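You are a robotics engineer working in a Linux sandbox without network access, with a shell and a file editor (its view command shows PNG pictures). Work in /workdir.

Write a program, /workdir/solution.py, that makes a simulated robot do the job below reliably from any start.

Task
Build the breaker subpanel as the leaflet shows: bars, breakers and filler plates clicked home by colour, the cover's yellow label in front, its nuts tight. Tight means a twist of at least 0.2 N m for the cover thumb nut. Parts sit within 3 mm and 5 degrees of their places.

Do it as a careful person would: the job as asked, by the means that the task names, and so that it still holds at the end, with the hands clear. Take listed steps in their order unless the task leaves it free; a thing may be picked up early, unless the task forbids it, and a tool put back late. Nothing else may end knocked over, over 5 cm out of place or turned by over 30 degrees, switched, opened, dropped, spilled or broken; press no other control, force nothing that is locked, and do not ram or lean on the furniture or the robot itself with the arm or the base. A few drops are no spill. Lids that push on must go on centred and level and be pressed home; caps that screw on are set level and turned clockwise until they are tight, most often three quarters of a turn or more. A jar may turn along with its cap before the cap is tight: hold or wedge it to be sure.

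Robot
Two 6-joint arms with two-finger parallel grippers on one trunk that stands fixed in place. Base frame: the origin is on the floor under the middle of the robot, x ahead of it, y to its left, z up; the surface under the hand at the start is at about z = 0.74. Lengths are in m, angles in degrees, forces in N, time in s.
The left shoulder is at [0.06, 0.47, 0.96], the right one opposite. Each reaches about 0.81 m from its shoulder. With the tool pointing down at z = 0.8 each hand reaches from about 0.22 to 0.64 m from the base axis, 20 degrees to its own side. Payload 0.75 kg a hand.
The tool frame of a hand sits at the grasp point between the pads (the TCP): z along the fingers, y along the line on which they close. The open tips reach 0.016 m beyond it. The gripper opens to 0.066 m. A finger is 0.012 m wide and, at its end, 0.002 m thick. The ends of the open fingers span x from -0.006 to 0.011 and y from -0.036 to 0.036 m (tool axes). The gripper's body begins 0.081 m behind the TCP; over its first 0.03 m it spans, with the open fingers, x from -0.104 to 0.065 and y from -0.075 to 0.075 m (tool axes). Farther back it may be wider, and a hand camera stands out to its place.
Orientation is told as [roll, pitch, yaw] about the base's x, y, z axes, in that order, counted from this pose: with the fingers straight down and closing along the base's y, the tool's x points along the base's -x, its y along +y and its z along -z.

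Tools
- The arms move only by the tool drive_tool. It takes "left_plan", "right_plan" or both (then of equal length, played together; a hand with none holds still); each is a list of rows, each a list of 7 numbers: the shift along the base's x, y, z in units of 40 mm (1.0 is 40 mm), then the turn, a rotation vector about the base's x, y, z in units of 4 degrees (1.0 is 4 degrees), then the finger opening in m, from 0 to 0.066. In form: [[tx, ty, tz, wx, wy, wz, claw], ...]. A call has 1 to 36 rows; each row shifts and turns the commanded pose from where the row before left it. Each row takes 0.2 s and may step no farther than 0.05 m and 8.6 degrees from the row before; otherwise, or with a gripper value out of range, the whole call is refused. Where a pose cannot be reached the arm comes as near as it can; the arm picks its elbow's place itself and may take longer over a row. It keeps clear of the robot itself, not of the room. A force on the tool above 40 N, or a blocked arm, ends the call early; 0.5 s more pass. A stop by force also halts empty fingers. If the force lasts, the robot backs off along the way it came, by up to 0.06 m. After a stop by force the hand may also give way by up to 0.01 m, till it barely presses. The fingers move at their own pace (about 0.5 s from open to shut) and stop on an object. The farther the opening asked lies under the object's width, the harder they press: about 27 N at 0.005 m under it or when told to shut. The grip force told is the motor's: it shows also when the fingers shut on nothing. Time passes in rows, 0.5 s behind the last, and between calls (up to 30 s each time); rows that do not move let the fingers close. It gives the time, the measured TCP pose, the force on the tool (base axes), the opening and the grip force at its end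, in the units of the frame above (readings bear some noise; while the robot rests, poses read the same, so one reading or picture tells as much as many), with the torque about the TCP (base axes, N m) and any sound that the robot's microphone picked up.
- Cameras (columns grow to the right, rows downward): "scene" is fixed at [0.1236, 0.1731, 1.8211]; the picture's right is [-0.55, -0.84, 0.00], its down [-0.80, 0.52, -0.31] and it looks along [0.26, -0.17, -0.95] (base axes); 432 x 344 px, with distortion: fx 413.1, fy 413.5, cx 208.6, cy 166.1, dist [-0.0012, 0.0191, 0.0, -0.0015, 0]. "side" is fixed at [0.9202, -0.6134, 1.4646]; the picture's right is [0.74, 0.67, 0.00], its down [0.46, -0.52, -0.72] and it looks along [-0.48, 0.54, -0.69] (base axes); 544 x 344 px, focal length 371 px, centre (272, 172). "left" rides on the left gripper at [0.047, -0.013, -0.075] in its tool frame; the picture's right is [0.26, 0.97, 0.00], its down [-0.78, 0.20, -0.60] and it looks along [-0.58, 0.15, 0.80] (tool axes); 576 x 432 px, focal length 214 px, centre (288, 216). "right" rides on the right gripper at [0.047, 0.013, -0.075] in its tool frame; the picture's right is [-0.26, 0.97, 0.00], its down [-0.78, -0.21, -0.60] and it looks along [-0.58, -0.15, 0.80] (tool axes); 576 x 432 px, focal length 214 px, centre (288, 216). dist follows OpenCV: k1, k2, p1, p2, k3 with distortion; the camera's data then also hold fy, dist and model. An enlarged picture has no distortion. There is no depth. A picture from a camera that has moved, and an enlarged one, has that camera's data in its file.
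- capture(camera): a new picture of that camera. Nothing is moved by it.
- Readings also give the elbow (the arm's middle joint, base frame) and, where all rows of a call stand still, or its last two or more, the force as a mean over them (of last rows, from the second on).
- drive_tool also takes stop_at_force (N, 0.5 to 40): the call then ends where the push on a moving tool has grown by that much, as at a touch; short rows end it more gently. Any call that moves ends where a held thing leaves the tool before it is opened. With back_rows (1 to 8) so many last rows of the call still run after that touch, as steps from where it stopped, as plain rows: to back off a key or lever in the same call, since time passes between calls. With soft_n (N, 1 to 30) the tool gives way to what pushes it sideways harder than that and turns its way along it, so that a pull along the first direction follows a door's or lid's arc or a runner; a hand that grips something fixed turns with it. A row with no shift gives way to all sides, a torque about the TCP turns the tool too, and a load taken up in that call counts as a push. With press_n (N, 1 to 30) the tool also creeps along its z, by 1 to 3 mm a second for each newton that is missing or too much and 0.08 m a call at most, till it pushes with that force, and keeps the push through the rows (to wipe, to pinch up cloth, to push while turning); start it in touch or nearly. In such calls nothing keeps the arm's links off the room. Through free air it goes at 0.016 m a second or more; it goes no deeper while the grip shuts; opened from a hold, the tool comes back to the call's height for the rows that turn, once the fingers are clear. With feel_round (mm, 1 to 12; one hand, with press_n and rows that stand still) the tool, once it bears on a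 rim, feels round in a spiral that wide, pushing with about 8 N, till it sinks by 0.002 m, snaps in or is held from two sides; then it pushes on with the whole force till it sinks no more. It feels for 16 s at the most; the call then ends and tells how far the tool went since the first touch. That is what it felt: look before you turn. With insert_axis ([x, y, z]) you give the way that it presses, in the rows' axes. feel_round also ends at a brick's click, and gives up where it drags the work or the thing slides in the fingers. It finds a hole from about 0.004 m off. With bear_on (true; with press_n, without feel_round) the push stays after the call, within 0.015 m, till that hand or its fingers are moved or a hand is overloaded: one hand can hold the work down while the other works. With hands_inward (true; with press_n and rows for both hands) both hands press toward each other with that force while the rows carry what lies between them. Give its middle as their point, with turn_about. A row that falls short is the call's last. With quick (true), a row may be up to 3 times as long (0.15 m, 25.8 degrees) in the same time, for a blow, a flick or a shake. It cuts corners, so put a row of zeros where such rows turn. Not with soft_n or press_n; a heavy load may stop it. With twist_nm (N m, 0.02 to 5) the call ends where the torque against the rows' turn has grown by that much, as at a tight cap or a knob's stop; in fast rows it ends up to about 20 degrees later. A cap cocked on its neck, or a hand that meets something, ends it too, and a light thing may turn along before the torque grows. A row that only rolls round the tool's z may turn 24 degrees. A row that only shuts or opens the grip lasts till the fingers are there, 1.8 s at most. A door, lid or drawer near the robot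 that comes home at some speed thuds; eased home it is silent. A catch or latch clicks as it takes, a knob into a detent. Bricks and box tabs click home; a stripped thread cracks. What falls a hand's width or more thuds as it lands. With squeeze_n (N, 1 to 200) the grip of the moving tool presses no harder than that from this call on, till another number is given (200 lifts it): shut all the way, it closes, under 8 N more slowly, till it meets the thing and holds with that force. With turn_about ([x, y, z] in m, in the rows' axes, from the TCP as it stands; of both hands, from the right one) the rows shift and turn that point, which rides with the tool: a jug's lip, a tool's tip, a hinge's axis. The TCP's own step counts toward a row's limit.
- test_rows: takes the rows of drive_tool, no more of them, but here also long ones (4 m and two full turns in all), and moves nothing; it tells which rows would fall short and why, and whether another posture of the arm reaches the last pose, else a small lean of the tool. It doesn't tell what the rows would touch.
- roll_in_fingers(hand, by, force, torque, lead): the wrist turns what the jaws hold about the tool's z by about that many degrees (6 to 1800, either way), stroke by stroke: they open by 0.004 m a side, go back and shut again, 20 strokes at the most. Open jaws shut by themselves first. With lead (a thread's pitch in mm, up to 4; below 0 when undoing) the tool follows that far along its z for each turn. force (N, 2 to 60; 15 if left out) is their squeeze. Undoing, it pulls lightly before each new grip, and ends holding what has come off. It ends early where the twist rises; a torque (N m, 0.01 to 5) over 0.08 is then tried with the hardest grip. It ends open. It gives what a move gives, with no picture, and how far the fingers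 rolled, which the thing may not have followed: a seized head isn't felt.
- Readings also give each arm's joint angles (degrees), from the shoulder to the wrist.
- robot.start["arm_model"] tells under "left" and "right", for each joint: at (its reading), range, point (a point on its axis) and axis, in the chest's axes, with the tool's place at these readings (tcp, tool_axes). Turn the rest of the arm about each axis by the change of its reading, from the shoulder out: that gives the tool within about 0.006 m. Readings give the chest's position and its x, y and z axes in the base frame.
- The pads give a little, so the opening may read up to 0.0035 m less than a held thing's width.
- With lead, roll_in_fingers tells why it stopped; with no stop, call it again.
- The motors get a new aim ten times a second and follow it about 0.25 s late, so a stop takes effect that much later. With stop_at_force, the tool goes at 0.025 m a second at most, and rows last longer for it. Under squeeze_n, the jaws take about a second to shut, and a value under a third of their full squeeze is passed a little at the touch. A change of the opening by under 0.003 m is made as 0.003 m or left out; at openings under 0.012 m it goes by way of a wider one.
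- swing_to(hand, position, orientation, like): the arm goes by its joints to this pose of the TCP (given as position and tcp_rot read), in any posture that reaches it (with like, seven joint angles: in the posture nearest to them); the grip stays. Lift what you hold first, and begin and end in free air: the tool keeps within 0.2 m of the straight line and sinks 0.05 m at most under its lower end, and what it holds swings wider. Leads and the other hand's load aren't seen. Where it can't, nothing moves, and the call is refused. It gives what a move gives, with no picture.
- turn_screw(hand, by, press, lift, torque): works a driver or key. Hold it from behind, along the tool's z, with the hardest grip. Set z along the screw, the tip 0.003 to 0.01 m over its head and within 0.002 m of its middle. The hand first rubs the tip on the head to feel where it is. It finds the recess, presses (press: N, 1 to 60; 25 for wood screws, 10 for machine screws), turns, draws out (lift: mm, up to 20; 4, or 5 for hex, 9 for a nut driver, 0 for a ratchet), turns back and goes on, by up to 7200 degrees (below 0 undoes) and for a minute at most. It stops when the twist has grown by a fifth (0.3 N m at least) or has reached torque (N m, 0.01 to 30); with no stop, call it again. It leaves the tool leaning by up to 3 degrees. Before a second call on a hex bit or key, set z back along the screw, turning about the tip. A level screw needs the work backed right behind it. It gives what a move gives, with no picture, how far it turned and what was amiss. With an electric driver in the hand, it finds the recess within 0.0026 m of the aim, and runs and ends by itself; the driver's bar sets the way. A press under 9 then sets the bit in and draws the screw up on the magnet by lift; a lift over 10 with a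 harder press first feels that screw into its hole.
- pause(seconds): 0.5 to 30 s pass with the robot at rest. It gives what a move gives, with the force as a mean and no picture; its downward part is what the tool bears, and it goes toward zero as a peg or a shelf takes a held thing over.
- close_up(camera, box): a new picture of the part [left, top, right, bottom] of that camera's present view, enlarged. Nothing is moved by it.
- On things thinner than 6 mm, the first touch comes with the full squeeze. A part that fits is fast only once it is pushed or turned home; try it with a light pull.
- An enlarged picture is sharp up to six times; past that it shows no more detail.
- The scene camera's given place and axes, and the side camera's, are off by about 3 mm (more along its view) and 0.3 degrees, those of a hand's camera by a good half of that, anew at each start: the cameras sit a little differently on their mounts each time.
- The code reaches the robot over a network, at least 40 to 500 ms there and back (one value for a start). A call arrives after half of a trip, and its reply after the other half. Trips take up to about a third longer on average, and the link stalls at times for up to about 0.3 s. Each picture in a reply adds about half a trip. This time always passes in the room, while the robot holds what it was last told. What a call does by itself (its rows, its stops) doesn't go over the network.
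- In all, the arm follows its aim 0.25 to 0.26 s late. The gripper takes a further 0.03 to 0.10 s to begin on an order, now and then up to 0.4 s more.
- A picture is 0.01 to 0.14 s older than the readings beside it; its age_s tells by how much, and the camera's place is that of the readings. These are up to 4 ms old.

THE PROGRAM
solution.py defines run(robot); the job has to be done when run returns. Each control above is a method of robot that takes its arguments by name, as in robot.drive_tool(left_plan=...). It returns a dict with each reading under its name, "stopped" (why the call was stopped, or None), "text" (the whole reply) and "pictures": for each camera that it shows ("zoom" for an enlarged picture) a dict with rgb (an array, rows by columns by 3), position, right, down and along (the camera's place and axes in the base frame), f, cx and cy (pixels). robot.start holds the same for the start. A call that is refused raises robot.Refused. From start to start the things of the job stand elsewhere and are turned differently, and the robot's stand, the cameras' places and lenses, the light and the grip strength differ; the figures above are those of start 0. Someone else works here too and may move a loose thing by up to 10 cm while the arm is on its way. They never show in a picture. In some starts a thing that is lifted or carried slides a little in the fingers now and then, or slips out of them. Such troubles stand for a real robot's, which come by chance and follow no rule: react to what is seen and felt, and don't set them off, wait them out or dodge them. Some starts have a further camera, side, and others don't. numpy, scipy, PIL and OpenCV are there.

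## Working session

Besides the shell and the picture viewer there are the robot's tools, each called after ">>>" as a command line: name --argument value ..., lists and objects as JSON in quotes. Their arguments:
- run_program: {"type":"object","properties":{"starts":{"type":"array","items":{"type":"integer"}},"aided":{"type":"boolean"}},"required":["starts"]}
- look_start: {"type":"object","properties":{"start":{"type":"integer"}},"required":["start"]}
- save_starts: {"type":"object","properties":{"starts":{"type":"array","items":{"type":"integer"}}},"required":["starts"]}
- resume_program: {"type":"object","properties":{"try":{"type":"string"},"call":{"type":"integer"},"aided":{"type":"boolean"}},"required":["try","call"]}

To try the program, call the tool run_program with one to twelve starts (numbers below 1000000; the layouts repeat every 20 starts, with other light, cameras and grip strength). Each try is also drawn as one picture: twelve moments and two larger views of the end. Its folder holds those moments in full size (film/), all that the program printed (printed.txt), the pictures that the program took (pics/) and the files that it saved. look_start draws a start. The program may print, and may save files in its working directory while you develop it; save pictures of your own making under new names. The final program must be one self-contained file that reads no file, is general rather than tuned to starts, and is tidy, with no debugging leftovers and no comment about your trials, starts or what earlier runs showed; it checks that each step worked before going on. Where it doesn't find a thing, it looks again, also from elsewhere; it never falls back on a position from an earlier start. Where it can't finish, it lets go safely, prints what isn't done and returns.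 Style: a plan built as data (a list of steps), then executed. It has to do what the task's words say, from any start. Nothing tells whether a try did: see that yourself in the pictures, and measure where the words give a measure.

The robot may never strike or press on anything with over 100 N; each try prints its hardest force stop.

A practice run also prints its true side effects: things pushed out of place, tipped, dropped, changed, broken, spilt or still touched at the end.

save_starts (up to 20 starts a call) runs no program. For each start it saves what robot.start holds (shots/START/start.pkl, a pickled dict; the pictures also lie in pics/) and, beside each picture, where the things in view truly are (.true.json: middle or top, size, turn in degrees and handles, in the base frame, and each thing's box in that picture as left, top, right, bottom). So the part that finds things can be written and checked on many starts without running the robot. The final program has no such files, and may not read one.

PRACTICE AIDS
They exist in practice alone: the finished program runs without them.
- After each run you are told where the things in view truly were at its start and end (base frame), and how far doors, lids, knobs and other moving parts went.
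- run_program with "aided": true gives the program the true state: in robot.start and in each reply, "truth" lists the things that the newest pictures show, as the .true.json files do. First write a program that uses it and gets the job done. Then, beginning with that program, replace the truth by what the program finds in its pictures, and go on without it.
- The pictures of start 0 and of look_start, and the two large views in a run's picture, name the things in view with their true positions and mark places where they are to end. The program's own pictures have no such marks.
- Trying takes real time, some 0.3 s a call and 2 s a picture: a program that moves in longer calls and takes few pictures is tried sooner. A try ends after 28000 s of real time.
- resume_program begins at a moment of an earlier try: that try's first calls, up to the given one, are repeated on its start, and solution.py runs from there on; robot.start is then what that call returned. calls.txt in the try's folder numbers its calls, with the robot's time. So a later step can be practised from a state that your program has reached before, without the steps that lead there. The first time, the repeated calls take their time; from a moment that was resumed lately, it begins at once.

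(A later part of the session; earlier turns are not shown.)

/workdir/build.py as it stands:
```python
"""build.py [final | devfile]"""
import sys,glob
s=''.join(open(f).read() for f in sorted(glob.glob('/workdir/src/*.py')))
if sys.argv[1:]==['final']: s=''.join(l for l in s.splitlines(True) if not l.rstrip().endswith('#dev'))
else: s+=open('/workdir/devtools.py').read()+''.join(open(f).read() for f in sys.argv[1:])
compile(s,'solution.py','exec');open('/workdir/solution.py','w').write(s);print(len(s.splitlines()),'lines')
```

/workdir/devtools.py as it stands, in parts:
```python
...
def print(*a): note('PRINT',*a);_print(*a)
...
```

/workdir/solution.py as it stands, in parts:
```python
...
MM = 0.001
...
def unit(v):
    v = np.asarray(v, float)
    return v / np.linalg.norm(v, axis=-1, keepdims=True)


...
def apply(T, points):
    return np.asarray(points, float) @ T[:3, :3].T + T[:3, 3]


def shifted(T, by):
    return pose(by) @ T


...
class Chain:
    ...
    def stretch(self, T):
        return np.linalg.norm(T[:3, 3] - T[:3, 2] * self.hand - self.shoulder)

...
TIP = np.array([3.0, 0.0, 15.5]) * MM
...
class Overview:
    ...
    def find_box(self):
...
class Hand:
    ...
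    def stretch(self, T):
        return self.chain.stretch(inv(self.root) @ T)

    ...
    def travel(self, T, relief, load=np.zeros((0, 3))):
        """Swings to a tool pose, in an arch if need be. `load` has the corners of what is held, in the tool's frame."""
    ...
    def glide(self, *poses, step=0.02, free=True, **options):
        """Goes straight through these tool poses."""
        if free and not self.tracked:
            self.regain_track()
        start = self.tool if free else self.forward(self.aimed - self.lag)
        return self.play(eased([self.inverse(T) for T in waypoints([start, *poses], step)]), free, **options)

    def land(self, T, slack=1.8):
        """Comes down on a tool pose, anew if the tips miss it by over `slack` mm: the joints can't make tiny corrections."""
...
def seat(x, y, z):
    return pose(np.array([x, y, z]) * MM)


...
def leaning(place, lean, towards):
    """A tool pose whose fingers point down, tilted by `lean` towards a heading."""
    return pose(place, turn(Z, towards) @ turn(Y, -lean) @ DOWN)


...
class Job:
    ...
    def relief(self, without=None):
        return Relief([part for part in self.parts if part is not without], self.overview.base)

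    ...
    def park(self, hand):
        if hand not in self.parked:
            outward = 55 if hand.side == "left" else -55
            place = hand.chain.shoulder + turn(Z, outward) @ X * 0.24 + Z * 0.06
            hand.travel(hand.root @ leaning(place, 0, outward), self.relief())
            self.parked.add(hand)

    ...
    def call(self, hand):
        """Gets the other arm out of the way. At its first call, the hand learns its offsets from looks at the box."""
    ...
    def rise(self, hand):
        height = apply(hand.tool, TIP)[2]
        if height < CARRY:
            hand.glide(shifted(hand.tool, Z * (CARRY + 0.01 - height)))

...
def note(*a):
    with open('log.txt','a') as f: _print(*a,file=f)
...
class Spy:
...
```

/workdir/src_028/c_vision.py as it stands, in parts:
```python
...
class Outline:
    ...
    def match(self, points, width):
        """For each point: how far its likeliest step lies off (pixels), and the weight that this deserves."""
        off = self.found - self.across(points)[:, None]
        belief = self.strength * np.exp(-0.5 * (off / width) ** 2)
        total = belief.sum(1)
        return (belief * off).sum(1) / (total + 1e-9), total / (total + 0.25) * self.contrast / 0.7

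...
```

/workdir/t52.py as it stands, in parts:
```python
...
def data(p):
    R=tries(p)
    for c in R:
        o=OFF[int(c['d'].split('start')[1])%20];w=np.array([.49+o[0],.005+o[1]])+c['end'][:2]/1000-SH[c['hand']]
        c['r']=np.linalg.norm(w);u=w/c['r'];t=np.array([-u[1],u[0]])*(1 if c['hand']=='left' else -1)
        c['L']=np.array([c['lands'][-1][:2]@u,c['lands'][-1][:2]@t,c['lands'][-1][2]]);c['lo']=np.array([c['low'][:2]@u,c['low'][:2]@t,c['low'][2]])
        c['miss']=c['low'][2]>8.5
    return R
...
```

```bash
cd /workdir; cat st7.py t52.py; python3 st7.py '028*' | head -120
```

```text
import glob,re,sys,collections,numpy as np
np.set_printoptions(precision=1,suppress=True,linewidth=200,floatmode='fixed')
V=lambda s:np.array(s.split(),float)
def tries(*pats):
    R=[]
    for d in sorted(sum((glob.glob('runs/'+p) for p in pats),[])):
        cur=None;pic=None
        for l in open(d+'/log.txt'):
            m=re.match(r'HOP (\w+) (\w+) (\w) cost (\S+) (\w+) w (\S+) lean (\d+) (\d+) \[(.*?)\] \[(.*?)\]',l)
            if m: cur=dict(d=d,hand=m[5],lean=int(m[8]),end=V(m[10]),lands=[]) if m[2]=='nut' else None
            elif l.startswith(('HOP','STROKE')): cur=None
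            m=re.search(r'\[pic (\d+)',l)
            if m: pic=int(m[1])
            if cur is None: continue
            m=re.match(r'gripped (\S+)',l)
            if m: cur['w']=float(m[1])
            m=re.match(r'in hand share (\S+) (\S+) n (\d+) \[(.*?)\] \[(.*?)\] at \[(.*?)\] tilt (\d+)',l)
            if m and 'low' not in cur: cur.update(corr=V(m[4]),rot=V(m[5]),tilt=int(m[7]),pic=pic,lands=[],share=(m[1],m[2]))
            elif m: cur.update(corr2=V(m[4]),rot2=V(m[5]),tilt2=int(m[7]))
            m=re.match(r'land \[(.*?)\]',l)
            if m and 'low' not in cur: cur['lands'].append(V(m[1]))
            m=re.match(r'lowered \[(.*?)\]',l)
            if m: cur['low']=V(m[1]);R.append(cur)
            m=re.match(r'RESULT silver nut \[(.*?)\]',l)
            if m: cur['res']=V(m[1])
    return R
if __name__=='__main__':
    for c in tries(*sys.argv[1:]): print(c['d'][-3:],c['pic'],c['hand'][0],c['lean'],c['end'][:2],'w',c['w'],'corr',c['corr'],'tilt',c['tilt'],'land',c['lands'][-1],'low',c['low'],'MISS t%s'%c.get('tilt2') if c['low'][2]>8.3 else c.get('res'))
exec(open('st7.py').read().rsplit("if __name__",1)[0])
import cv2,pickle
from PIL import Image
exec([l for l in open('devtools.py') if l.startswith('OFF=')][0])
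st=pickle.load(open('shots/0/start.pkl','rb'))
SH={'left':np.array([.06,.47]),'right':np.array([.06,-.47])}
print({s:[np.round(j['point'],3) for j in st['arm_model'][s]['joints']][:2] if 'joints' in st['arm_model'][s] else list(st['arm_model'][s]) for s in SH})
def data(p):
    R=tries(p)
    for c in R:
        o=OFF[int(c['d'].split('start')[1])%20];w=np.array([.49+o[0],.005+o[1]])+c['end'][:2]/1000-SH[c['hand']]
        c['r']=np.linalg.norm(w);u=w/c['r'];t=np.array([-u[1],u[0]])*(1 if c['hand']=='left' else -1)
        c['L']=np.array([c['lands'][-1][:2]@u,c['lands'][-1][:2]@t,c['lands'][-1][2]]);c['lo']=np.array([c['low'][:2]@u,c['low'][:2]@t,c['low'][2]])
        c['miss']=c['low'][2]>8.5
    return R
if __name__=='__main__':
  ims=[]
  for p in ('027*','028*'):
    R=data(p);row=[]
    for lo,hi in ((0,.55),(.55,.64),(.64,1)):
        im=np.full((400,400,3),255,np.uint8);S=[c for c in R if lo<c['r']<=hi]
        for k in range(-2,3): cv2.line(im,(200+k*80,0),(200+k*80,400),(220,)*3,1+(k==0));cv2.line(im,(0,200+k*80),(400,200+k*80),(220,)*3,1+(k==0))
        for c in S: cv2.circle(im,(int(200+80*c['L'][0]),int(200-80*c['L'][1])),5,(220,0,0) if c['miss'] else (0,160,0),-1)
        cv2.putText(im,'%s r %.2f-%.2f n %d miss %d'%(p,lo,hi,len(S),sum(c['miss'] for c in S)),(5,20),0,.6,(0,0,0),1);row.append(im)
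        for m in (0,1):
            a=[c for c in S if c['miss']==m]
            if a: print(p,lo,'miss' if m else 'ok  ',len(a),'land',np.mean([c['L'] for c in a],0),'low',np.mean([c['lo'] for c in a],0),np.std([c['lo'] for c in a],0))
    ims.append(np.hstack(row))
  Image.fromarray(np.vstack(ims)).save('v/m.png')
220 64 r 0 [ -89.0 -134.0] w 24.3 corr [-0.3  0.3 -0.2] tilt 0 land [0.3 0.7 0.0] low [ 0.8 -0.4  5.8] [ 0.3 -0.2  5.6]
220 69 l 30 [-89.0 134.0] w 24.9 corr [1.6 1.3 0.7] tilt 1 land [-0.9 -0.9  0.2] low [0.2 0.0 5.0] [0.2 0.1 5.0]
220 74 r 20 [  89.0 -134.0] w 24.8 corr [ 0.6  1.1 -0.7] tilt 0 land [ 0.2 -0.2  0.6] low [ 2.4  1.2 10.3] MISS t3
220 78 r 30 [  89.0 -134.0] w 24.8 corr [-0.3  0.4 -0.7] tilt 1 land [ 0.4 -0.1 -0.5] low [ 0.4 -0.1  5.2] [-0.3 -0.1  5.6]
220 86 l 20 [ 89.0 134.0] w 24.8 corr [1.6 1.1 0.4] tilt 1 land [-0.5 -1.3  1.6] low [ 1.7 -2.3 12.3] MISS t4
220 90 l 30 [ 89.0 134.0] w 24.2 corr [2.1 1.2 0.2] tilt 1 land [-0.5 -1.2 -2.6] low [ 2.1 -2.0 12.3] MISS t9
220 94 l 20 [ 89.0 134.0] w 24.3 corr [1.4 1.2 0.2] tilt 0 land [1.2 0.1 0.3] low [ 2.6 -1.6 13.3] MISS t12
220 98 l 35 [ 89.0 134.0] w 24.8 corr [2.1 1.0 0.1] tilt 1 land [0.5 1.3 0.4] low [ 4.8 -1.9 13.4] MISS t8
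220 102 l 30 [ 89.0 134.0] w 24.3 corr [ 1.4  1.4 -0.4] tilt 1 land [0.2 0.3 0.6] low [ 0.7 -0.1  8.2] [0.1 0.4 5.4]
221 77 r 10 [ -89.0 -134.0] w 24.8 corr [ 0.7  0.1 -1.0] tilt 0 land [-0.1  0.7 -0.1] low [0.9 0.8 5.6] [0.3 0.2 5.3]
221 82 l 45 [-89.0 134.0] w 24.8 corr [-1.6 -0.1  0.1] tilt 0 land [ 0.7 -0.2  1.2] low [ 0.9 -0.2 11.2] MISS t1
221 86 l 0 [-89.0 134.0] w 24.8 corr [-0.9 -1.7  0.4] tilt 0 land [-0.4  0.4 -1.3] low [-0.1 -0.6  5.3] [ 0.0 -0.9  5.5]
221 91 r 45 [  89.0 -134.0] w 24.1 corr [ 0.7 -0.5 -0.4] tilt 1 land [-0.9 -0.2  0.4] low [ 0.3 -0.0  5.0] [ 0.1 -0.1  5.1]
221 100 l 35 [ 89.0 134.0] w 24.5 corr [-0.8 -0.7 -0.8] tilt 1 land [-0.4 -0.8  0.3] low [ 0.3 -0.0  4.9] [-0.0  0.5  5.5]
223 65 r 0 [ -89.0 -134.0] w 24.1 corr [ 0.8 -0.5 -0.8] tilt 1 land [-0.1  0.8 -0.7] low [ 0.4 -0.4  5.3] [0.0 0.4 5.2]
223 70 r 50 [-89.0 134.0] w 24.1 corr [ 0.2 -0.1  0.3] tilt 1 land [-0.8 -0.4 -0.8] low [-0.6 -0.6  5.3] [-0.2 -0.5  5.5]
223 75 r 35 [  89.0 -134.0] w 24.1 corr [0.6 0.2 0.3] tilt 1 land [1.4 0.8 0.9] low [ 2.3  1.2 11.7] MISS t9
223 79 r 30 [  89.0 -134.0] w 24.1 corr [0.7 0.3 0.6] tilt 1 land [ 0.9 -0.1  1.5] low [ 2.3  0.8 11.2] MISS t8
223 83 r 40 [  89.0 -134.0] w 24.3 corr [ 0.3 -0.6  0.1] tilt 1 land [ 0.4 -0.5 -0.9] low [ 2.5  0.8 10.9] MISS t11
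223 87 r 35 [  89.0 -134.0] w 24.8 corr [ 0.1 -0.7 -0.2] tilt 0 land [0.5 0.7 0.8] low [ 3.6  2.2 11.9] MISS t15
223 91 r 30 [  89.0 -134.0] w 24.7 corr [ 0.6 -0.3  0.7] tilt 0 land [-0.6  0.2  0.4] low [ 0.4 -0.5  5.5] [ 0.1 -0.4  5.6]
223 99 l 30 [ 89.0 134.0] w 24.1 corr [-0.2 -1.2 -0.6] tilt 1 land [0.1 0.7 0.0] low [-0.1  0.2  5.7] [-0.0  0.3  5.6]
224 76 r 0 [ -89.0 -134.0] w 24.9 corr [0.3 0.4 0.3] tilt 0 land [-0.6  0.4  0.4] low [0.4 0.4 5.0] [-0.1  0.8  5.1]
224 81 r 30 [-89.0 134.0] w 24.4 corr [-0.6 -0.5 -0.7] tilt 1 land [-1.1  0.0  0.2] low [ 0.2 -0.1  4.2] [0.0 0.4 5.1]
224 86 r 10 [  89.0 -134.0] w 24.4 corr [ 0.3  0.0 -0.4] tilt 1 land [ 0.4 -0.6  1.9] low [ 2.5  0.4 11.9] MISS t4
224 90 r 20 [  89.0 -134.0] w 24.9 corr [0.8 0.7 0.0] tilt 0 land [ 0.2 -0.5  0.7] low [ 2.9  0.7 10.6] MISS t15
224 94 r 30 [  89.0 -134.0] w 24.9 corr [ 0.4 -0.3  0.3] tilt 1 land [-0.2  1.1 -0.5] low [ 3.8  2.6 13.3] MISS t3
224 98 r 20 [  89.0 -134.0] w 24.4 corr [0.2 0.3 0.3] tilt 1 land [-0.3  0.3 -0.0] low [-0.0 -0.8  5.2] [-0.0 -1.0  5.5]
224 106 l 30 [ 89.0 134.0] w 24.9 corr [ 0.5  0.7 -0.3] tilt 1 land [ 0.5 -0.3  1.6] low [ 2.5 -1.5 10.0] MISS t14
224 110 l 35 [ 89.0 134.0] w 24.8 corr [1.1 0.6 0.3] tilt 0 land [ 0.2  0.0 -0.3] low [ 3.0 -2.0 11.4] MISS t15
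224 114 l 20 [ 89.0 134.0] w 24.5 corr [ 0.6  1.0 -0.2] tilt 1 land [ 0.1 -0.2 -0.8] low [-0.0 -1.4  4.2] [-0.6 -1.2  5.1]
225 88 r 10 [ -89.0 -134.0] w 24.4 corr [-0.2  0.5 -0.2] tilt 1 land [-0.9  0.8 -0.2] low [-0.1  0.8  5.0] [-0.5  0.6  5.1]
225 93 r 35 [-89.0 134.0] w 24.8 corr [-0.3  0.3 -0.7] tilt 1 land [-0.3 -0.3  0.6] low [ 1.5  1.6 10.9] MISS t6
225 97 l 0 [-89.0 134.0] w 24.4 corr [0.6 2.4 0.8] tilt 1 land [0.5 0.5 0.1] low [ 1.0 -0.1  5.0] [0.5 0.3 5.7]
225 102 r 30 [  89.0 -134.0] w 24.8 corr [-0.1  0.4 -0.6] tilt 1 land [-0.3  0.3  1.1] low [0.3 0.0 4.8] [-0.2 -0.2  5.5]
225 111 l 40 [ 89.0 134.0] w 24.8 corr [1.4 1.4 0.0] tilt 0 land [0.1 0.4 0.7] low [ 3.2 -1.6 10.2] MISS t15
225 120 l 40 [ 89.0 134.0] w 24.4 corr [1.6 1.5 0.4] tilt 1 land [-0.9 -0.0 -1.8] low [ 1.7 -1.0 12.0] MISS t8
225 124 l 35 [ 89.0 134.0] w 24.4 corr [ 0.8  2.0 -2.4] tilt 0 land [0.2 0.9 0.2] low [ 2.3 -0.6 10.6] MISS t11
225 128 l 30 [ 89.0 134.0] w 24.4 corr [ 0.5  2.2 -2.5] tilt 0 land [-0.7 -1.0  0.5] low [ 1.8 -1.8 12.3] MISS t9
225 132 l 45 [ 89.0 134.0] w 24.8 corr [ 1.4  1.9 -0.0] tilt 1 land [-0.9  0.4  0.3] low [ 2.6 -0.9 10.2] MISS t1
225 136 l 50 [ 89.0 134.0] w 24.4 corr [1.6 0.9 0.3] tilt 1 land [-0.0  0.9 -0.2] low [-0.3  1.2  5.1] [-0.1  0.4  5.6]
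231 73 r 0 [ -89.0 -134.0] w 24.4 corr [0.8 0.7 0.6] tilt 1 land [0.6 0.5 0.6] low [0.4 0.5 5.1] [0.3 0.8 5.6]
231 78 r 50 [-89.0 134.0] w 24.8 corr [-0.1  0.1  0.6] tilt 0 land [-0.6  0.8  1.1] low [0.1 0.4 4.7] [-0.4 -0.7  5.7]
231 83 r 35 [  89.0 -134.0] w 24.4 corr [-0.0  0.3 -0.9] tilt 2 land [-0.4  0.1  0.4] low [ 1.2  1.2 11.5] MISS t10
231 88 r 40 [  89.0 -134.0] w 24.4 corr [ 0.5  0.2 -0.3] tilt 0 land [ 0.7 -0.4  0.5] low [ 2.6  0.6 11.5] MISS t11
231 92 r 35 [  89.0 -134.0] w 24.4 corr [ 0.1 -0.2 -0.8] tilt 0 land [-0.2  0.0  2.3] low [ 2.1  1.5 12.1] MISS t8
231 96 r 30 [  89.0 -134.0] w 24.4 corr [0.4 0.1 0.1] tilt 0 land [-0.0  1.0  1.6] low [ 2.3  1.1 12.3] MISS t7
231 100 r 45 [  89.0 -134.0] w 24.8 corr [ 0.5 -0.2 -0.4] tilt 1 land [-0.8 -0.6 -1.0] low [-0.2 -0.5  5.1] [ 0.1 -0.4  5.6]
231 108 l 30 [ 89.0 134.0] w 24.4 corr [ 0.6 -0.8 -0.5] tilt 0 land [ 0.3 -0.1 -0.2] low [ 2.2 -1.1 11.6] MISS t4
231 112 l 35 [ 89.0 134.0] w 24.8 corr [ 0.2 -0.2 -0.4] tilt 1 land [ 0.6 -0.5  1.7] low [ 2.3 -1.0 11.0] MISS t10
231 116 l 40 [ 89.0 134.0] w 24.4 corr [-0.2 -0.3 -0.2] tilt 1 land [-0.4 -1.0  0.8] low [ 1.9 -0.6 10.8] MISS t0
231 120 l 30 [ 89.0 134.0] w 24.4 corr [-0.2 -0.1 -1.4] tilt 0 land [ 0.8 -0.1  0.9] low [ 2.5 -0.7 11.9] MISS t3
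231 124 l 35 [ 89.0 134.0] w 24.8 corr [ 0.3 -0.3 -0.4] tilt 1 land [ 0.0 -0.6  0.4] low [0.7 0.2 5.3] [-0.0  0.4  5.8]
233 76 r 0 [ -89.0 -134.0] w 24.1 corr [-0.2  0.4 -0.1] tilt 1 land [ 0.5 -0.5  0.0] low [0.4 0.4 4.9] [0.0 0.4 5.3]
233 81 r 50 [-89.0 134.0] w 24.1 corr [-0.3  0.6  0.6] tilt 0 land [ 0.1 -0.3  0.9] low [ 0.9  1.2 11.1] MISS t7
233 85 l 0 [-89.0 134.0] w 24.8 corr [0.0 1.6 0.8] tilt 1 land [0.8 0.4 0.4] low [ 0.6 -0.4  5.4] [ 0.3 -0.8  5.1]
233 90 r 30 [  89.0 -134.0] w 24.8 corr [ 0.0  0.2 -0.0] tilt 1 land [1.0 0.8 0.8] low [ 2.7  1.3 10.7] MISS t13
233 94 r 35 [  89.0 -134.0] w 24.5 corr [-0.0  0.4 -0.5] tilt 1 land [-0.5 -0.1  0.4] low [ 1.3  0.5 10.5] MISS t4
233 98 r 40 [  89.0 -134.0] w 24.1 corr [-0.4  0.2 -0.6] tilt 0 land [-0.8  0.2 -0.8] low [-0.1 -0.4  5.5] [ 0.2 -0.2  5.4]
233 106 l 35 [ 89.0 134.0] w 24.7 corr [ 1.2 -0.0  0.5] tilt 0 land [ 0.7 -0.4 -0.8] low [ 2.5 -1.8 11.3] MISS t14
233 110 l 30 [ 89.0 134.0] w 24.8 corr [ 0.3  0.9 -0.6] tilt 1 land [-0.5 -0.2  1.8] low [ 0.9 -0.2  5.7] [-0.1  0.3  5.5]
235 61 r 10 [ -89.0 -134.0] w 24.5 corr [ 0.7  0.3 -0.6] tilt 0 land [0.3 0.4 0.0] low [ 1.9  1.2 11.2] MISS t1
235 65 r 20 [ -89.0 -134.0] w 24.5 corr [ 1.1  0.3 -0.1] tilt 0 land [0.3 0.3 1.0] low [ 0.7 -0.2  5.0] [ 0.2 -0.2  5.2]
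235 70 l 10 [-89.0 134.0] w 24.5 corr [-0.5 -1.0 -0.3] tilt 1 land [ 0.1 -0.4 -1.3] low [0.6 0.2 4.9] [0.1 0.1 5.2]
235 75 r 45 [  89.0 -134.0] w 24.8 corr [ 0.6 -0.3 -0.2] tilt 1 land [0.8 0.5 1.6] low [ 2.4  0.8 11.6] MISS t5
235 79 r 50 [  89.0 -134.0] w 24.1 corr [ 0.3 -0.1 -0.4] tilt 0 land [-0.1  0.7  1.8] low [ 1.6  1.5 12.0] MISS t5
235 83 r 45 [  89.0 -134.0] w 24.5 corr [-0.1 -0.1 -0.6] tilt 1 land [ 0.5 -1.0  0.5] low [ 1.7  0.7 11.7] MISS t2
235 87 r 55 [  89.0 -134.0] w 24.5 corr [ 0.3 -0.3  0.0] tilt 1 land [ 0.8 -0.7 -0.3] low [ 2.2  0.5 11.6] MISS t0
235 91 r 40 [  89.0 -134.0] w 24.5 corr [-0.1 -0.4 -0.2] tilt 1 land [0.0 0.4 0.6] low [ 2.0  1.5 11.5] MISS t6
235 95 r 50 [  89.0 -134.0] w 24.5 corr [ 0.5 -1.0 -0.9] tilt 1 land [-1.3  0.3  0.1] low [ 1.8  0.4 10.9] MISS t5
235 99 r 45 [  89.0 -134.0] w 24.5 corr [ 0.2 -0.2  0.7] tilt 1 land [ 0.4 -0.4 -0.1] low [ 0.2 -0.3  5.0] [0.7 0.1 5.2]
235 104 l 20 [ 89.0 134.0] w 24.8 corr [-0.2 -0.6 -0.6] tilt 0 land [-0.5 -0.2  0.1] low [0.6 0.3 4.8] [0.1 0.1 5.3]
236 59 r 0 [ -89.0 -134.0] w 24.2 corr [ 0.1  0.2 -0.2] tilt 1 land [ 0.8 -0.4  0.4] low [ 0.4 -0.0  5.4] [0.0 0.3 5.4]
236 64 l 30 [-89.0 134.0] w 24.5 corr [ 0.4  0.8 -2.1] tilt 0 land [ 0.2 -0.2 -0.5] low [0.8 0.1 5.0] [0.4 0.2 5.4]
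236 69 r 20 [  89.0 -134.0] w 24.3 corr [-0.2  0.2 -0.4] tilt 0 land [0.5 0.2 0.8] low [ 2.4  0.9 11.3] MISS t10
236 73 r 30 [  89.0 -134.0] w 24.3 corr [ 0.3  0.1 -0.9] tilt 0 land [0.1 0.1 0.5] low [ 2.6  1.1 11.4] MISS t10
236 77 r 35 [  89.0 -134.0] w 24.8 corr [0.4 0.3 0.6] tilt 0 land [-0.5 -0.3  0.2] low [-0.0 -0.9  5.2] [-0.1 -0.4  5.4]
236 85 l 20 [ 89.0 134.0] w 24.8 corr [ 0.5  1.1 -0.3] tilt 1 land [0.2 0.2 2.0] low [ 0.6 -0.9  3.8] [-0.1 -1.0  5.0]
237 74 r 0 [ -89.0 -134.0] w 24.9 corr [ 0.9 -0.1  0.7] tilt 0 land [-0.0 -0.2  0.5] low [-0.1  0.6  5.4] [-0.5  0.7  5.3]
237 79 r 30 [-89.0 134.0] w 24.4 corr [ 0.8 -0.1  0.3] tilt 0 land [ 0.6 -0.9  0.9] low [ 0.1 -0.3  5.6] [-0.1  0.1  5.7]
237 84 r 20 [  89.0 -134.0] w 24.9 corr [ 1.0  0.1 -0.7] tilt 0 land [-0.7  0.4  1.3] low [1.0 0.6 4.5] [-0.2 -0.1  5.4]
237 92 l 30 [ 89.0 134.0] w 24.1 corr [-0.7 -1.2 -0.8] tilt 1 land [-0.9 -0.3 -0.5] low [ 0.4 -0.6  5.1] [-0.0 -0.1  5.2]
238 73 r 0 [ -89.0 -134.0] w 24.9 corr [ 0.3 -0.7 -0.4] tilt 0 land [-0.5 -0.4 -1.6] low [-0.0 -0.3  5.3] [0.0 1.1 5.0]
238 78 r 30 [-89.0 134.0] w 24.4 corr [ 0.8 -0.0 -0.6] tilt 0 land [-0.1 -0.4 -0.1] low [ 0.7 -0.5  4.9] [ 0.2 -0.2  5.0]
238 83 r 10 [  89.0 -134.0] w 24.2 corr [ 0.4 -0.5 -0.2] tilt 1 land [-0.2  0.7  0.5] low [ 1.7  1.3 10.5] MISS t3
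238 87 r 20 [  89.0 -134.0] w 24.9 corr [1.1 0.3 0.4] tilt 1 land [-0.7  0.1  0.6] low [0.0 0.1 4.6] [-0.3  0.0  4.9]
238 96 l 30 [ 89.0 134.0] w 24.9 corr [-1.0 -1.1 -0.4] tilt 1 land [-0.6  0.5 -0.8] low [0.3 0.2 4.5] [-0.2  0.4  5.2]
239 84 r 10 [ -89.0 -134.0] w 24.6 corr [-0.3  0.3 -3.4] tilt 1 land [ 0.3 -0.2  0.0] low [ 0.2 -0.1  6.1] [ 0.2 -0.1  5.4]
239 93 l 20 [-89.0 134.0] w 24.1 corr [ 1.0 -0.6 -0.0] tilt 1 land [ 0.3  1.1 -0.7] low [0.6 0.1 5.2] [0.3 0.2 5.3]
239 98 r 45 [  89.0 -134.0] w 24.1 corr [0.3 0.2 0.7] tilt 1 land [0.1 0.4 0.5] low [-0.4 -0.4  5.3] [ 0.1 -0.3  5.3]
239 106 l 45 [ 89.0 134.0] w 24.1 corr [-0.1  0.1 -0.3] tilt 1 land [0.1 0.8 0.9] low [ 1.8 -0.3 11.6] MISS t4
239 111 l 45 [ 89.0 134.0] w 24.4 corr [0.3 0.5 0.1] tilt 1 land [-1.1  0.5 -0.9] low [0.4 0.5 5.3] [0.1 0.0 5.4]
```

```bash
cd /workdir; cat > t53.py <<'E'
exec(open('t52.py').read().rsplit("if __name__",1)[0])
from scipy.optimize import minimize
from scipy.stats import ncx2
D=[]
for p,b in (('027*',1),('028*',0)):
    for c in data(p): c['old']=b; D.append(c)
L=np.array([c['L'] for c in D]);r=np.array([c['r'] for c in D]);old=np.array([c['old'] for c in D]);miss=np.array([c['miss'] for c in D]);lean=np.array([c['lean'] for c in D])
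print(len(D),miss.sum())
def P(x,L=L,r=r,old=old,lean=lean):
    d0,d1,dt,b,cap,s,dl=x
    e=np.hypot(L[:,0]+d0+d1*(r-.6)*10+b*old+dl*(lean-30)/20,L[:,1]+dt)
    return np.clip(1-ncx2.cdf((cap/s)**2,2,(e/s)**2),1e-4,1-1e-4)
def nll(x):
    p=P(x);return -np.sum(np.where(miss,np.log(p),np.log(1-p)))+(x[3]+.8)**2/.5+(x[4]-1.5)**2/1
o=minimize(nll,[1,.5,0,-.8,1.5,.6,0],method='Nelder-Mead',options=dict(maxiter=9000,maxfev=9000));print(np.round(o.x,2).tolist(),o.fun)
for sh in (0,.5,1,1.5,2):
    x=o.x.copy();x[0]-=sh;print(sh,[round(P(x,L[m],r[m],0*old[m],lean[m]).mean(),2) for m in (r<.55,(r>=.55)&(r<.64),r>=.64)])
for m,n in ((r<.55,'near'),((r>=.55)&(r<.64),'mid'),(r>=.64,'far')):
    for k in (0,1):
        for mm in (0,1):
            a=[c for c,ok in zip(D,m) if ok and c['old']==k and c['miss']==mm]
            if a: print(n,'old' if k else 'new','miss' if mm else 'ok  ',len(a),'land',np.mean([c['L'] for c in a],0),'low',np.mean([c['lo'] for c in a],0),np.std([c['lo'] for c in a],0))
E
python3 t53.py; cat dev6.py; sed -n 1,60p devtools.py
```

```text
{'left': ['at', 'range', 'point', 'axis', 'slides', 'tcp', 'tool_axes'], 'right': ['at', 'range', 'point', 'axis', 'slides', 'tcp', 'tool_axes']}
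145 53
[2.02, 0.82, -0.01, -0.76, 2.51, 0.68, 0.21] 62.107969466026034
0 [np.float64(0.05), np.float64(0.32), np.float64(0.65)]
0.5 [np.float64(0.02), np.float64(0.16), np.float64(0.44)]
1 [np.float64(0.02), np.float64(0.06), np.float64(0.26)]
1.5 [np.float64(0.06), np.float64(0.03), np.float64(0.12)]
2 [np.float64(0.14), np.float64(0.02), np.float64(0.05)]
near new ok   14 land [ 0.1 -0.1 -0.1] low [0.4 0.2 5.2] [0.3 0.4 0.3]
near old ok   12 land [-0.3  0.1 -0.3] low [1.0 0.6 5.2] [0.6 0.5 0.6]
mid new ok   14 land [-0.1 -0.0  0.3] low [0.4 0.2 5.2] [0.5 0.4 1.0]
mid new miss 13 land [ 0.3 -0.0  0.4] low [ 2.8  0.2 11.8] [1.0 0.6 1.0]
mid old ok   19 land [-0.0  0.1  0.3] low [1.2 0.2 5.2] [0.6 0.7 0.8]
far new ok   20 land [-0.4 -0.2 -0.0] low [0.0 0.2 5.1] [0.5 0.4 0.4]
far new miss 31 land [ 0.2 -0.0  0.6] low [ 2.4  0.3 11.3] [0.6 0.4 0.6]
far old ok   13 land [-0.2  0.0 -0.4] low [0.2 0.6 6.1] [0.7 0.7 0.5]
far old miss 9 land [-0.2 -0.3  0.2] low [ 2.5  0.7 13.3] [0.9 0.8 1.2]
_run=run
def run(robot):
    t0=time.process_time()
    try: _run(Spy(robot))
    except Exception: print(traceback.format_exc())
    note('END cpu %.0f'%(time.process_time()-t0))


# ---- dev tools
import os,pickle,time,traceback
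np.set_printoptions(precision=1,suppress=True,linewidth=220,floatmode='fixed')
cv2.setNumThreads(1)
_print=print
def note(*a):
    with open('log.txt','a') as f: _print(*a,file=f)
def print(*a): note('PRINT',*a);_print(*a)
def startno(): return int(os.getcwd().split('start')[-1])
KEPT=[]
def keep(view,hand,parts,part):
    if view is None:
        KEPT[-1]['fits']+=[(p.kind,p.colour,p.T) for p in parts]
    else:
        KEPT.append(dict(rgb=view.rgb,f=view.f,centre=view.centre,frame=view.frame,tool=hand.tool,side=hand.side,width=hand.width,error=hand.error.copy(),parts=[(p.kind,p.colour,p.T,p.home) for p in parts],fits=[]));note('   [pic %d t %.0f]'%(len(KEPT)-1,hand.reading['clock']))
    os.makedirs('kept',exist_ok=True);pickle.dump(KEPT[-1],open('kept/%03d.pkl'%(len(KEPT)-1),'wb'))
    if len(KEPT)>1: KEPT[-2]=None
OFF={0:(0,0),6:(0,0),12:(0,0),16:(0,0),4:(0,-.05),9:(0,-.05),14:(0,-.05),17:(0,-.05),18:(0,-.05),3:(.05,0),11:(.05,0),13:(.05,0),5:(.05,-.05),1:(.1,0),19:(.1,0),2:(.05,.05),7:(.05,.05),8:(0,.1),10:(0,.05),15:(.05,.1)}
TRUTH=[]
class Spy:
    def __init__(s,r): s.r=r;s.start=r.start;s.Refused=r.Refused
    def __getattr__(s,n):
        def f(**k):
            a=getattr(s.r,n)(**k)
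            if a.get('truth'): TRUTH[:]=a['truth']['things'] if isinstance(a['truth'],dict) else a['truth']
            return a
        return f
def truly(hand,part):
    if TRUTH:
        o=OFF[startno()%20];K=np.array([.49+o[0],.005+o[1],.752])
        t=min(TRUTH,key=lambda t:np.linalg.norm(t.get('centre',9)-K-part.middle))
        if np.linalg.norm(t['centre']-K-part.middle)<.04: note('      TRUE',t['name'],(t['centre']-K)/MM,'yaw',t['yaw'],'tilt',t['tilt'],'foot %.0f'%((t['foot_top_z'][0]-.752)/MM))

STOCKS=[]
def keep_stock(job,views,known,missing):
    os.makedirs('stock',exist_ok=True);r=job.overview.robot
    T=list(TRUTH);side=None
    if STOCKS and 'side' in r.start['pictures']: side=r.capture(camera='side')['pictures']['side']
    if STOCKS: r.capture(camera='scene');T=list(TRUTH)
    f=lambda ps:[(p.kind,p.colour,p.T,p.home) for p in ps]
    pickle.dump(dict(views=[dict(rgb=v.rgb,f=v.f,centre=v.centre,frame=v.frame) for v in views],side=side,base=job.overview.base,known=f(known),missing=missing,parts=f(job.parts),refuted=f(job.refuted),truth=T),open('stock/%02d.pkl'%len(STOCKS),'wb'))
    note('[stock %d t %.0f]'%(len(STOCKS),job.hands[0].reading['clock']));STOCKS.append(1)
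```

```bash
cd /workdir; cat > dev7.py <<'E'
def run(robot):
    job=Job(Spy(robot))
    for hand in job.hands: job.park(hand)
    job.overview.find_box()
    for hand in job.hands: hand.base=job.overview.base
    for hand,s in zip(job.hands,(1,-1)):
        job.call(hand)
        sh=apply(hand.root,hand.chain.shoulder)
        for x in (-89,89):
            goal=seat(x,s*134,90)
            u=unit((goal[:3,3]-sh)*[1,1,0]);t=np.cross(Z,u);r=np.linalg.norm((goal[:3,3]-sh)[:2]);head=np.degrees(np.arctan2(u[1],u[0]))
            lean=next(l for l in range(0,70,5) if hand.stretch(leaning(goal[:3,3],l,head))<.58)
            T=leaning(goal[:3,3],lean,head)
            hand.travel(shifted(T,Z*.04),job.relief())
            for depth,step in [(3,.005),(6,.005),(16,.005),(3,.001),(6,.001),(16,.002)]*2:
                hand.glide(shifted(T,Z*.04));hand.glide(shifted(T,Z*.015));hand.land(T,(1.4,1.4,2.8))
                a=apply(hand.tool,TIP)-apply(T,TIP)
                hand.glide(shifted(T,-Z*depth*MM),step=step,free=False)
                b=apply(hand.tool,TIP)-apply(T,TIP)
                note('DRIFT',hand.side,'r %.2f lean %d depth %d step %.3f'%(r,lean,depth,step),np.array([a@u,a@t,a[2]])/MM,np.array([b@u,b@t,b[2]])/MM)
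            job.rise(hand)
E
cp solution.py solution_028.py; python3 build.py dev7.py
```

```text
2066 lines
```

>>> run_program --starts '[0,1,3]'

```text
start 0: the program ran to its end; ended at 418 s after 240 calls; force stops 0; side effects: none; picture: runs/029_start0/film.png
truly, at the start (base frame, m): panel cover middle [0.485, -0.315, 0.773], turned -90.0 degrees; twenty amp breaker middle [0.448, 0.25, 0.786], turned -90.0 degrees; twenty amp breaker middle [0.56, 0.31, 0.786], turned -90.0 degrees; thirty amp breaker middle [0.336, 0.37, 0.786], turned -90.0 degrees; fifteen amp breaker middle [0.56, 0.19, 0.786], turned -90.0 degrees; fifteen amp breaker middle [0.56, 0.37, 0.786], turned -90.0 degrees; twenty amp breaker middle [0.345, 0.318, 0.764], turned 35.0 degrees; fifteen amp breaker middle [0.448, 0.31, 0.786], turned -90.0 degrees; thirty amp breaker middle [0.56, 0.25, 0.786], turned -90.0 degrees; twenty amp breaker middle [0.448, 0.37, 0.786], turned -90.0 degrees; fifteen amp breaker middle [0.448, 0.19, 0.786], turned -90.0 degrees; main breaker middle [0.328, 0.214, 0.778], turned 38.0 degrees; neutral bar middle [0.32, 0.105, 0.76], turned 0.0 degrees; ground bar middle [0.326, -0.021, 0.758], turned 27.0 degrees; cover thumb nut middle [0.317, -0.155, 0.759], turned -90.0 degrees; cover thumb nut middle [0.317, -0.213, 0.759], turned -90.0 degrees
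truly, at the end (base frame, m): panel cover middle [0.485, -0.315, 0.773], turned -90.0 degrees; twenty amp breaker middle [0.448, 0.25, 0.786], turned -90.0 degrees; twenty amp breaker middle [0.56, 0.31, 0.786], turned -90.0 degrees; thirty amp breaker middle [0.336, 0.37, 0.786], turned -90.0 degrees; fifteen amp breaker middle [0.56, 0.19, 0.786], turned -90.0 degrees; fifteen amp breaker middle [0.56, 0.37, 0.786], turned -90.0 degrees; twenty amp breaker middle [0.345, 0.318, 0.764], turned 35.0 degrees; fifteen amp breaker middle [0.448, 0.31, 0.786], turned -90.0 degrees; thirty amp breaker middle [0.56, 0.25, 0.786], turned -90.0 degrees; twenty amp breaker middle [0.448, 0.37, 0.786], turned -90.0 degrees; fifteen amp breaker middle [0.448, 0.19, 0.786], turned -90.0 degrees; main breaker middle [0.328, 0.214, 0.778], turned 38.0 degrees; neutral bar middle [0.32, 0.105, 0.76], turned 0.0 degrees; ground bar middle [0.326, -0.021, 0.758], turned 27.0 degrees; cover thumb nut middle [0.317, -0.155, 0.759], turned -90.0 degrees; cover thumb nut middle [0.317, -0.213, 0.759], turned -90.0 degrees

start 1: the program ran to its end; ended at 493 s after 317 calls; force stops 0; side effects: none; picture: runs/029_start1/film.png
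truly, at the start (base frame, m): panel cover middle [0.585, -0.315, 0.773], turned -90.0 degrees; twenty amp breaker middle [0.548, 0.25, 0.786], turned -90.0 degrees; twenty amp breaker middle [0.66, 0.31, 0.786], turned -90.0 degrees; thirty amp breaker middle [0.436, 0.37, 0.786], turned -90.0 degrees; fifteen amp breaker middle [0.66, 0.19, 0.786], turned -90.0 degrees; fifteen amp breaker middle [0.66, 0.37, 0.786], turned -90.0 degrees; twenty amp breaker middle [0.429, 0.308, 0.764], turned 19.0 degrees; fifteen amp breaker middle [0.548, 0.31, 0.786], turned -90.0 degrees; thirty amp breaker middle [0.66, 0.25, 0.786], turned -90.0 degrees; twenty amp breaker middle [0.548, 0.37, 0.786], turned -90.0 degrees; fifteen amp breaker middle [0.548, 0.19, 0.786], turned -90.0 degrees; main breaker middle [0.436, 0.232, 0.786], turned -90.0 degrees; neutral bar middle [0.437, 0.1, 0.758], turned 27.0 degrees; ground bar middle [0.42, -0.04, 0.76], turned 0.0 degrees; cover thumb nut middle [0.417, -0.155, 0.759], turned -90.0 degrees; cover thumb nut middle [0.417, -0.213, 0.759], turned -90.0 degrees
truly, at the end (base frame, m): panel cover middle [0.585, -0.315, 0.773], turned -90.0 degrees; twenty amp breaker middle [0.548, 0.25, 0.786], turned -90.0 degrees; twenty amp breaker middle [0.66, 0.31, 0.786], turned -90.0 degrees; thirty amp breaker middle [0.436, 0.37, 0.786], turned -90.0 degrees; fifteen amp breaker middle [0.66, 0.19, 0.786], turned -90.0 degrees; fifteen amp breaker middle [0.66, 0.37, 0.786], turned -90.0 degrees; twenty amp breaker middle [0.429, 0.308, 0.764], turned 19.0 degrees; fifteen amp breaker middle [0.548, 0.31, 0.786], turned -90.0 degrees; thirty amp breaker middle [0.66, 0.25, 0.786], turned -90.0 degrees; twenty amp breaker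 middle [0.548, 0.37, 0.786], turned -90.0 degrees; fifteen amp breaker middle [0.548, 0.19, 0.786], turned -90.0 degrees; main breaker middle [0.436, 0.232, 0.786], turned -90.0 degrees; neutral bar middle [0.437, 0.1, 0.758], turned 27.0 degrees; ground bar middle [0.42, -0.04, 0.76], turned 0.0 degrees; cover thumb nut middle [0.417, -0.155, 0.759], turned -90.0 degrees; cover thumb nut middle [0.417, -0.213, 0.759], turned -90.0 degrees

start 3: the program ran to its end; ended at 509 s after 264 calls; force stops 0; side effects: none; picture: runs/029_start3/film.png
truly, at the start (base frame, m): panel cover middle [0.535, -0.315, 0.773], turned -90.0 degrees; twenty amp breaker middle [0.498, 0.25, 0.786], turned -90.0 degrees; twenty amp breaker middle [0.61, 0.31, 0.786], turned -90.0 degrees; thirty amp breaker middle [0.386, 0.37, 0.786], turned -90.0 degrees; fifteen amp breaker middle [0.61, 0.19, 0.786], turned -90.0 degrees; fifteen amp breaker middle [0.61, 0.37, 0.786], turned -90.0 degrees; twenty amp breaker middle [0.386, 0.31, 0.786], turned -90.0 degrees; fifteen amp breaker middle [0.498, 0.31, 0.786], turned -90.0 degrees; thirty amp breaker middle [0.61, 0.25, 0.786], turned -90.0 degrees; twenty amp breaker middle [0.498, 0.37, 0.786], turned -90.0 degrees; fifteen amp breaker middle [0.498, 0.19, 0.786], turned -90.0 degrees; main breaker middle [0.386, 0.232, 0.786], turned -90.0 degrees; neutral bar middle [0.37, 0.105, 0.76], turned 0.0 degrees; ground bar middle [0.37, -0.04, 0.76], turned 0.0 degrees; cover thumb nut middle [0.367, -0.155, 0.759], turned -90.0 degrees; cover thumb nut middle [0.367, -0.213, 0.759], turned -90.0 degrees
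truly, at the end (base frame, m): panel cover middle [0.535, -0.315, 0.773], turned -90.0 degrees; twenty amp breaker middle [0.498, 0.25, 0.786], turned -90.0 degrees; twenty amp breaker middle [0.61, 0.31, 0.786], turned -90.0 degrees; thirty amp breaker middle [0.386, 0.37, 0.786], turned -90.0 degrees; fifteen amp breaker middle [0.61, 0.19, 0.786], turned -90.0 degrees; fifteen amp breaker middle [0.61, 0.37, 0.786], turned -90.0 degrees; twenty amp breaker middle [0.386, 0.31, 0.786], turned -90.0 degrees; fifteen amp breaker middle [0.498, 0.31, 0.786], turned -90.0 degrees; thirty amp breaker middle [0.61, 0.25, 0.786], turned -90.0 degrees; twenty amp breaker middle [0.498, 0.37, 0.786], turned -90.0 degrees; fifteen amp breaker middle [0.498, 0.19, 0.786], turned -90.0 degrees; main breaker middle [0.386, 0.232, 0.786], turned -90.0 degrees; neutral bar middle [0.37, 0.105, 0.76], turned 0.0 degrees; ground bar middle [0.37, -0.04, 0.76], turned 0.0 degrees; cover thumb nut middle [0.367, -0.155, 0.759], turned -90.0 degrees; cover thumb nut middle [0.367, -0.213, 0.759], turned -90.0 degrees
```

```bash
cd /workdir; cat > t54.py <<'E'
import glob,re,numpy as np,collections,sys
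np.set_printoptions(precision=1,suppress=True,floatmode='fixed')
G=collections.defaultdict(list)
for f in glob.glob('runs/%s/log.txt'%sys.argv[1]):
    for l in open(f):
        m=re.match(r'DRIFT (\w+) r (\S+) lean (\d+) depth (\d+) step (\S+) \[(.*?)\] \[(.*?)\]',l)
        if m:
            a,b=[np.array(m[i].split(),float) for i in (6,7)]
            G[(float(m[2]),int(m[3]),int(m[4]),float(m[5]))].append(np.r_[a,b-a+[0,0,int(m[4])]])
for k in sorted(G): print(k,len(G[k]),np.mean(G[k],0)[3:],np.std(G[k],0)[3:],'land',np.mean(G[k],0)[:3])
E
python3 t54.py '029*'
```

```text
(0.48, 0, 3, 0.001) 4 [-0.6  0.1 -0.2] [0.3 0.1 0.2] land [ 0.3 -0.2  0.6]
(0.48, 0, 3, 0.005) 4 [-0.3 -0.1 -0.8] [0.3 0.4 0.8] land [ 0.6 -0.1  0.2]
(0.48, 0, 6, 0.001) 4 [-0.2 -0.2 -0.6] [0.2 0.3 0.7] land [-0.2 -0.1  0.5]
(0.48, 0, 6, 0.005) 4 [-0.3  0.0 -0.6] [0.4 0.1 0.8] land [ 0.3 -0.1  0.3]
(0.48, 0, 16, 0.002) 4 [-0.6 -0.3 -0.8] [0.5 0.4 0.5] land [0.3 0.1 0.2]
(0.48, 0, 16, 0.005) 4 [ 0.0 -0.2  0.7] [0.3 0.2 1.2] land [ 0.1  0.0 -0.0]
(0.51, 0, 3, 0.001) 2 [ 0.0  0.1 -1.0] [0.3 0.0 1.0] land [-0.5  0.2  0.9]
(0.51, 0, 3, 0.005) 2 [ 0.2  0.3 -0.2] [1.1 0.3 0.1] land [-0.3  0.6  0.4]
(0.51, 0, 6, 0.001) 2 [ 0.8  0.3 -0.3] [0.1 0.4 1.6] land [-0.7  0.3 -0.1]
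(0.51, 0, 6, 0.005) 2 [-0.9 -0.2  1.0] [0.2 0.0 0.5] land [ 0.9  0.3 -0.0]
(0.51, 0, 16, 0.002) 2 [-0.6  0.0 -0.2] [0.1 0.0 0.5] land [0.3 0.4 0.6]
(0.51, 0, 16, 0.005) 2 [-0.9  0.3 -2.1] [1.0 0.4 0.6] land [ 0.5 -0.6  1.4]
(0.52, 0, 3, 0.001) 2 [ 0.2 -0.8 -1.3] [0.1 0.7 0.6] land [-0.6 -0.1  1.0]
(0.52, 0, 3, 0.005) 2 [-0.5 -0.1 -2.0] [0.1 0.3 0.0] land [ 0.0 -0.3  0.8]
(0.52, 0, 6, 0.001) 2 [-0.9 -0.5 -0.8] [0.9 1.0 1.7] land [ 0.5 -0.1  0.2]
(0.52, 0, 6, 0.005) 2 [ 0.6 -0.1  0.3] [0.1 0.0 0.4] land [-0.2 -0.1 -0.4]
(0.52, 0, 16, 0.002) 2 [ 0.9 -0.4 -0.7] [0.8 0.5 1.4] land [-1.0 -0.1  0.2]
(0.52, 0, 16, 0.005) 2 [-0.2 -0.2 -0.2] [1.6 0.0 0.1] land [0.2 0.2 0.1]
(0.55, 0, 3, 0.001) 2 [-0.1 -0.2 -1.7] [0.6 0.2 1.2] land [0.0 0.3 1.5]
(0.55, 0, 3, 0.005) 2 [-1.1  0.0 -1.8] [0.2 0.0 1.0] land [0.2 0.3 0.6]
(0.55, 0, 6, 0.001) 2 [-1.1  0.2 -1.6] [0.2 0.6 1.2] land [ 0.1 -0.4  0.9]
(0.55, 0, 6, 0.005) 2 [-0.3 -0.3 -0.5] [0.1 0.2 0.6] land [ 0.0  0.2 -0.4]
(0.55, 0, 16, 0.002) 2 [-0.9  0.4 -1.5] [0.0 0.6 1.3] land [-0.6 -0.1  0.9]
(0.55, 0, 16, 0.005) 2 [-0.2  0.1 -0.2] [0.7 0.2 1.3] land [-0.4  0.0  1.2]
(0.56, 0, 3, 0.001) 2 [-0.8 -0.0 -1.8] [0.3 0.1 0.6] land [ 0.5 -0.2  0.9]
(0.56, 0, 3, 0.005) 2 [-0.5 -0.6 -0.1] [0.4 0.8 0.6] land [0.4 0.4 1.1]
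(0.56, 0, 6, 0.001) 2 [ 0.2 -1.0 -2.0] [0.5 1.0 0.2] land [-0.4  1.1  1.6]
(0.56, 0, 6, 0.005) 2 [-0.6  0.3 -2.8] [0.1 0.1 1.2] land [ 0.4 -0.1  1.8]
(0.56, 0, 16, 0.002) 2 [-1.0 -0.4 -0.6] [0.5 0.4 1.0] land [ 0.5 -0.6  0.2]
(0.56, 0, 16, 0.005) 2 [-1.1  0.1 -0.8] [0.8 0.1 0.2] land [0.8 0.2 1.2]
(0.62, 15, 3, 0.001) 4 [-0.0 -0.1  0.7] [0.5 0.1 0.9] land [ 0.2 -0.4  0.4]
(0.62, 15, 3, 0.005) 4 [-0.1  0.2 -0.3] [0.3 0.4 1.2] land [ 0.3 -0.1  0.8]
(0.62, 15, 6, 0.001) 4 [-0.4  0.0  0.0] [0.7 0.1 1.1] land [0.4 0.3 0.3]
(0.62, 15, 6, 0.005) 4 [-0.2 -0.1 -0.5] [0.5 0.0 0.9] land [ 0.8 -0.2  1.6]
(0.62, 15, 16, 0.002) 4 [-0.1 -0.0  0.6] [0.1 0.7 0.5] land [ 0.1 -0.0  0.0]
(0.62, 15, 16, 0.005) 4 [0.0 0.1 0.2] [0.8 0.3 1.0] land [ 0.1 -0.4  0.7]
(0.65, 25, 3, 0.001) 2 [-1.2  0.5 -3.3] [0.7 0.3 1.2] land [ 0.0 -0.1  1.1]
(0.65, 25, 3, 0.005) 2 [-1.2  0.9 -4.0] [0.4 0.9 0.7] land [0.1 0.5 2.4]
(0.65, 25, 6, 0.001) 2 [ 0.0 -0.6 -1.2] [0.5 0.2 0.8] land [-0.2  0.5  2.0]
(0.65, 25, 6, 0.005) 2 [ 0.7 -0.2  1.1] [0.1 0.2 0.5] land [-0.5  0.5  0.2]
(0.65, 25, 16, 0.002) 2 [-0.8 -0.2 -1.9] [1.0 0.4 0.1] land [0.5 1.3 1.6]
(0.65, 25, 16, 0.005) 2 [-0.3 -0.1  0.7] [0.7 0.1 0.2] land [ 0.3 -0.1  0.4]
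(0.67, 30, 3, 0.001) 2 [-0.2 -0.2 -1.5] [1.6 0.5 1.7] land [-0.0 -0.4  0.8]
(0.67, 30, 3, 0.005) 2 [-0.7 -0.2 -0.1] [0.0 0.2 0.1] land [-0.7  0.1 -1.2]
(0.67, 30, 6, 0.001) 2 [-2.3 -0.1 -3.3] [0.0 0.1 0.8] land [1.0 0.3 1.2]
(0.67, 30, 6, 0.005) 2 [-0.7  0.7 -1.4] [0.7 0.8 2.0] land [-0.3 -0.6  0.8]
(0.67, 30, 16, 0.002) 2 [-0.9 -0.0 -1.5] [0.8 0.0 0.6] land [0.1 0.3 0.9]
(0.67, 30, 16, 0.005) 2 [-0.3  0.7 -0.3] [0.3 0.6 0.6] land [ 0.1 -0.6  0.8]
(0.7, 40, 3, 0.001) 2 [-0.9 -0.6 -0.3] [1.6 0.1 3.2] land [ 1.4 -0.8  0.3]
(0.7, 40, 3, 0.005) 2 [ 0.3 -0.2  0.6] [0.2 0.1 0.2] land [-0.6  0.0 -0.4]
(0.7, 40, 6, 0.001) 2 [1.5 0.1 3.5] [0.6 0.0 0.4] land [-0.8 -0.2 -0.7]
(0.7, 40, 6, 0.005) 2 [-1.8  1.0 -9.1] [0.6 0.2 7.5] land [ 2.5 -0.3 10.4]
(0.7, 40, 16, 0.002) 2 [ 0.9 -1.4  0.4] [1.6 0.7 1.4] land [0.2 0.4 1.6]
(0.7, 40, 16, 0.005) 2 [-0.1  0.6  2.7] [2.4 0.5 1.8] land [ 0.5 -0.2 -1.8]
(0.71, 40, 3, 0.001) 2 [-0.4 -0.2 -1.7] [0.2 0.3 1.8] land [-0.4  0.8  0.0]
(0.71, 40, 3, 0.005) 2 [-0.5 -0.2 -1.5] [0.4 0.0 1.6] land [0.4 0.6 0.9]
(0.71, 40, 6, 0.001) 2 [ 1.4 -0.5  1.2] [0.7 0.2 0.2] land [-1.1  0.7  0.8]
(0.71, 40, 6, 0.005) 2 [ 0.2 -0.6 -0.4] [0.3 0.8 2.7] land [ 0.1  0.1 -0.1]
(0.71, 40, 16, 0.002) 2 [-1.0 -0.6 -0.3] [0.3 0.8 1.9] land [ 0.4 -0.2  0.2]
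(0.71, 40, 16, 0.005) 2 [ 2.1 -0.2  1.1] [0.6 0.3 0.7] land [-0.8  1.1  1.5]
```

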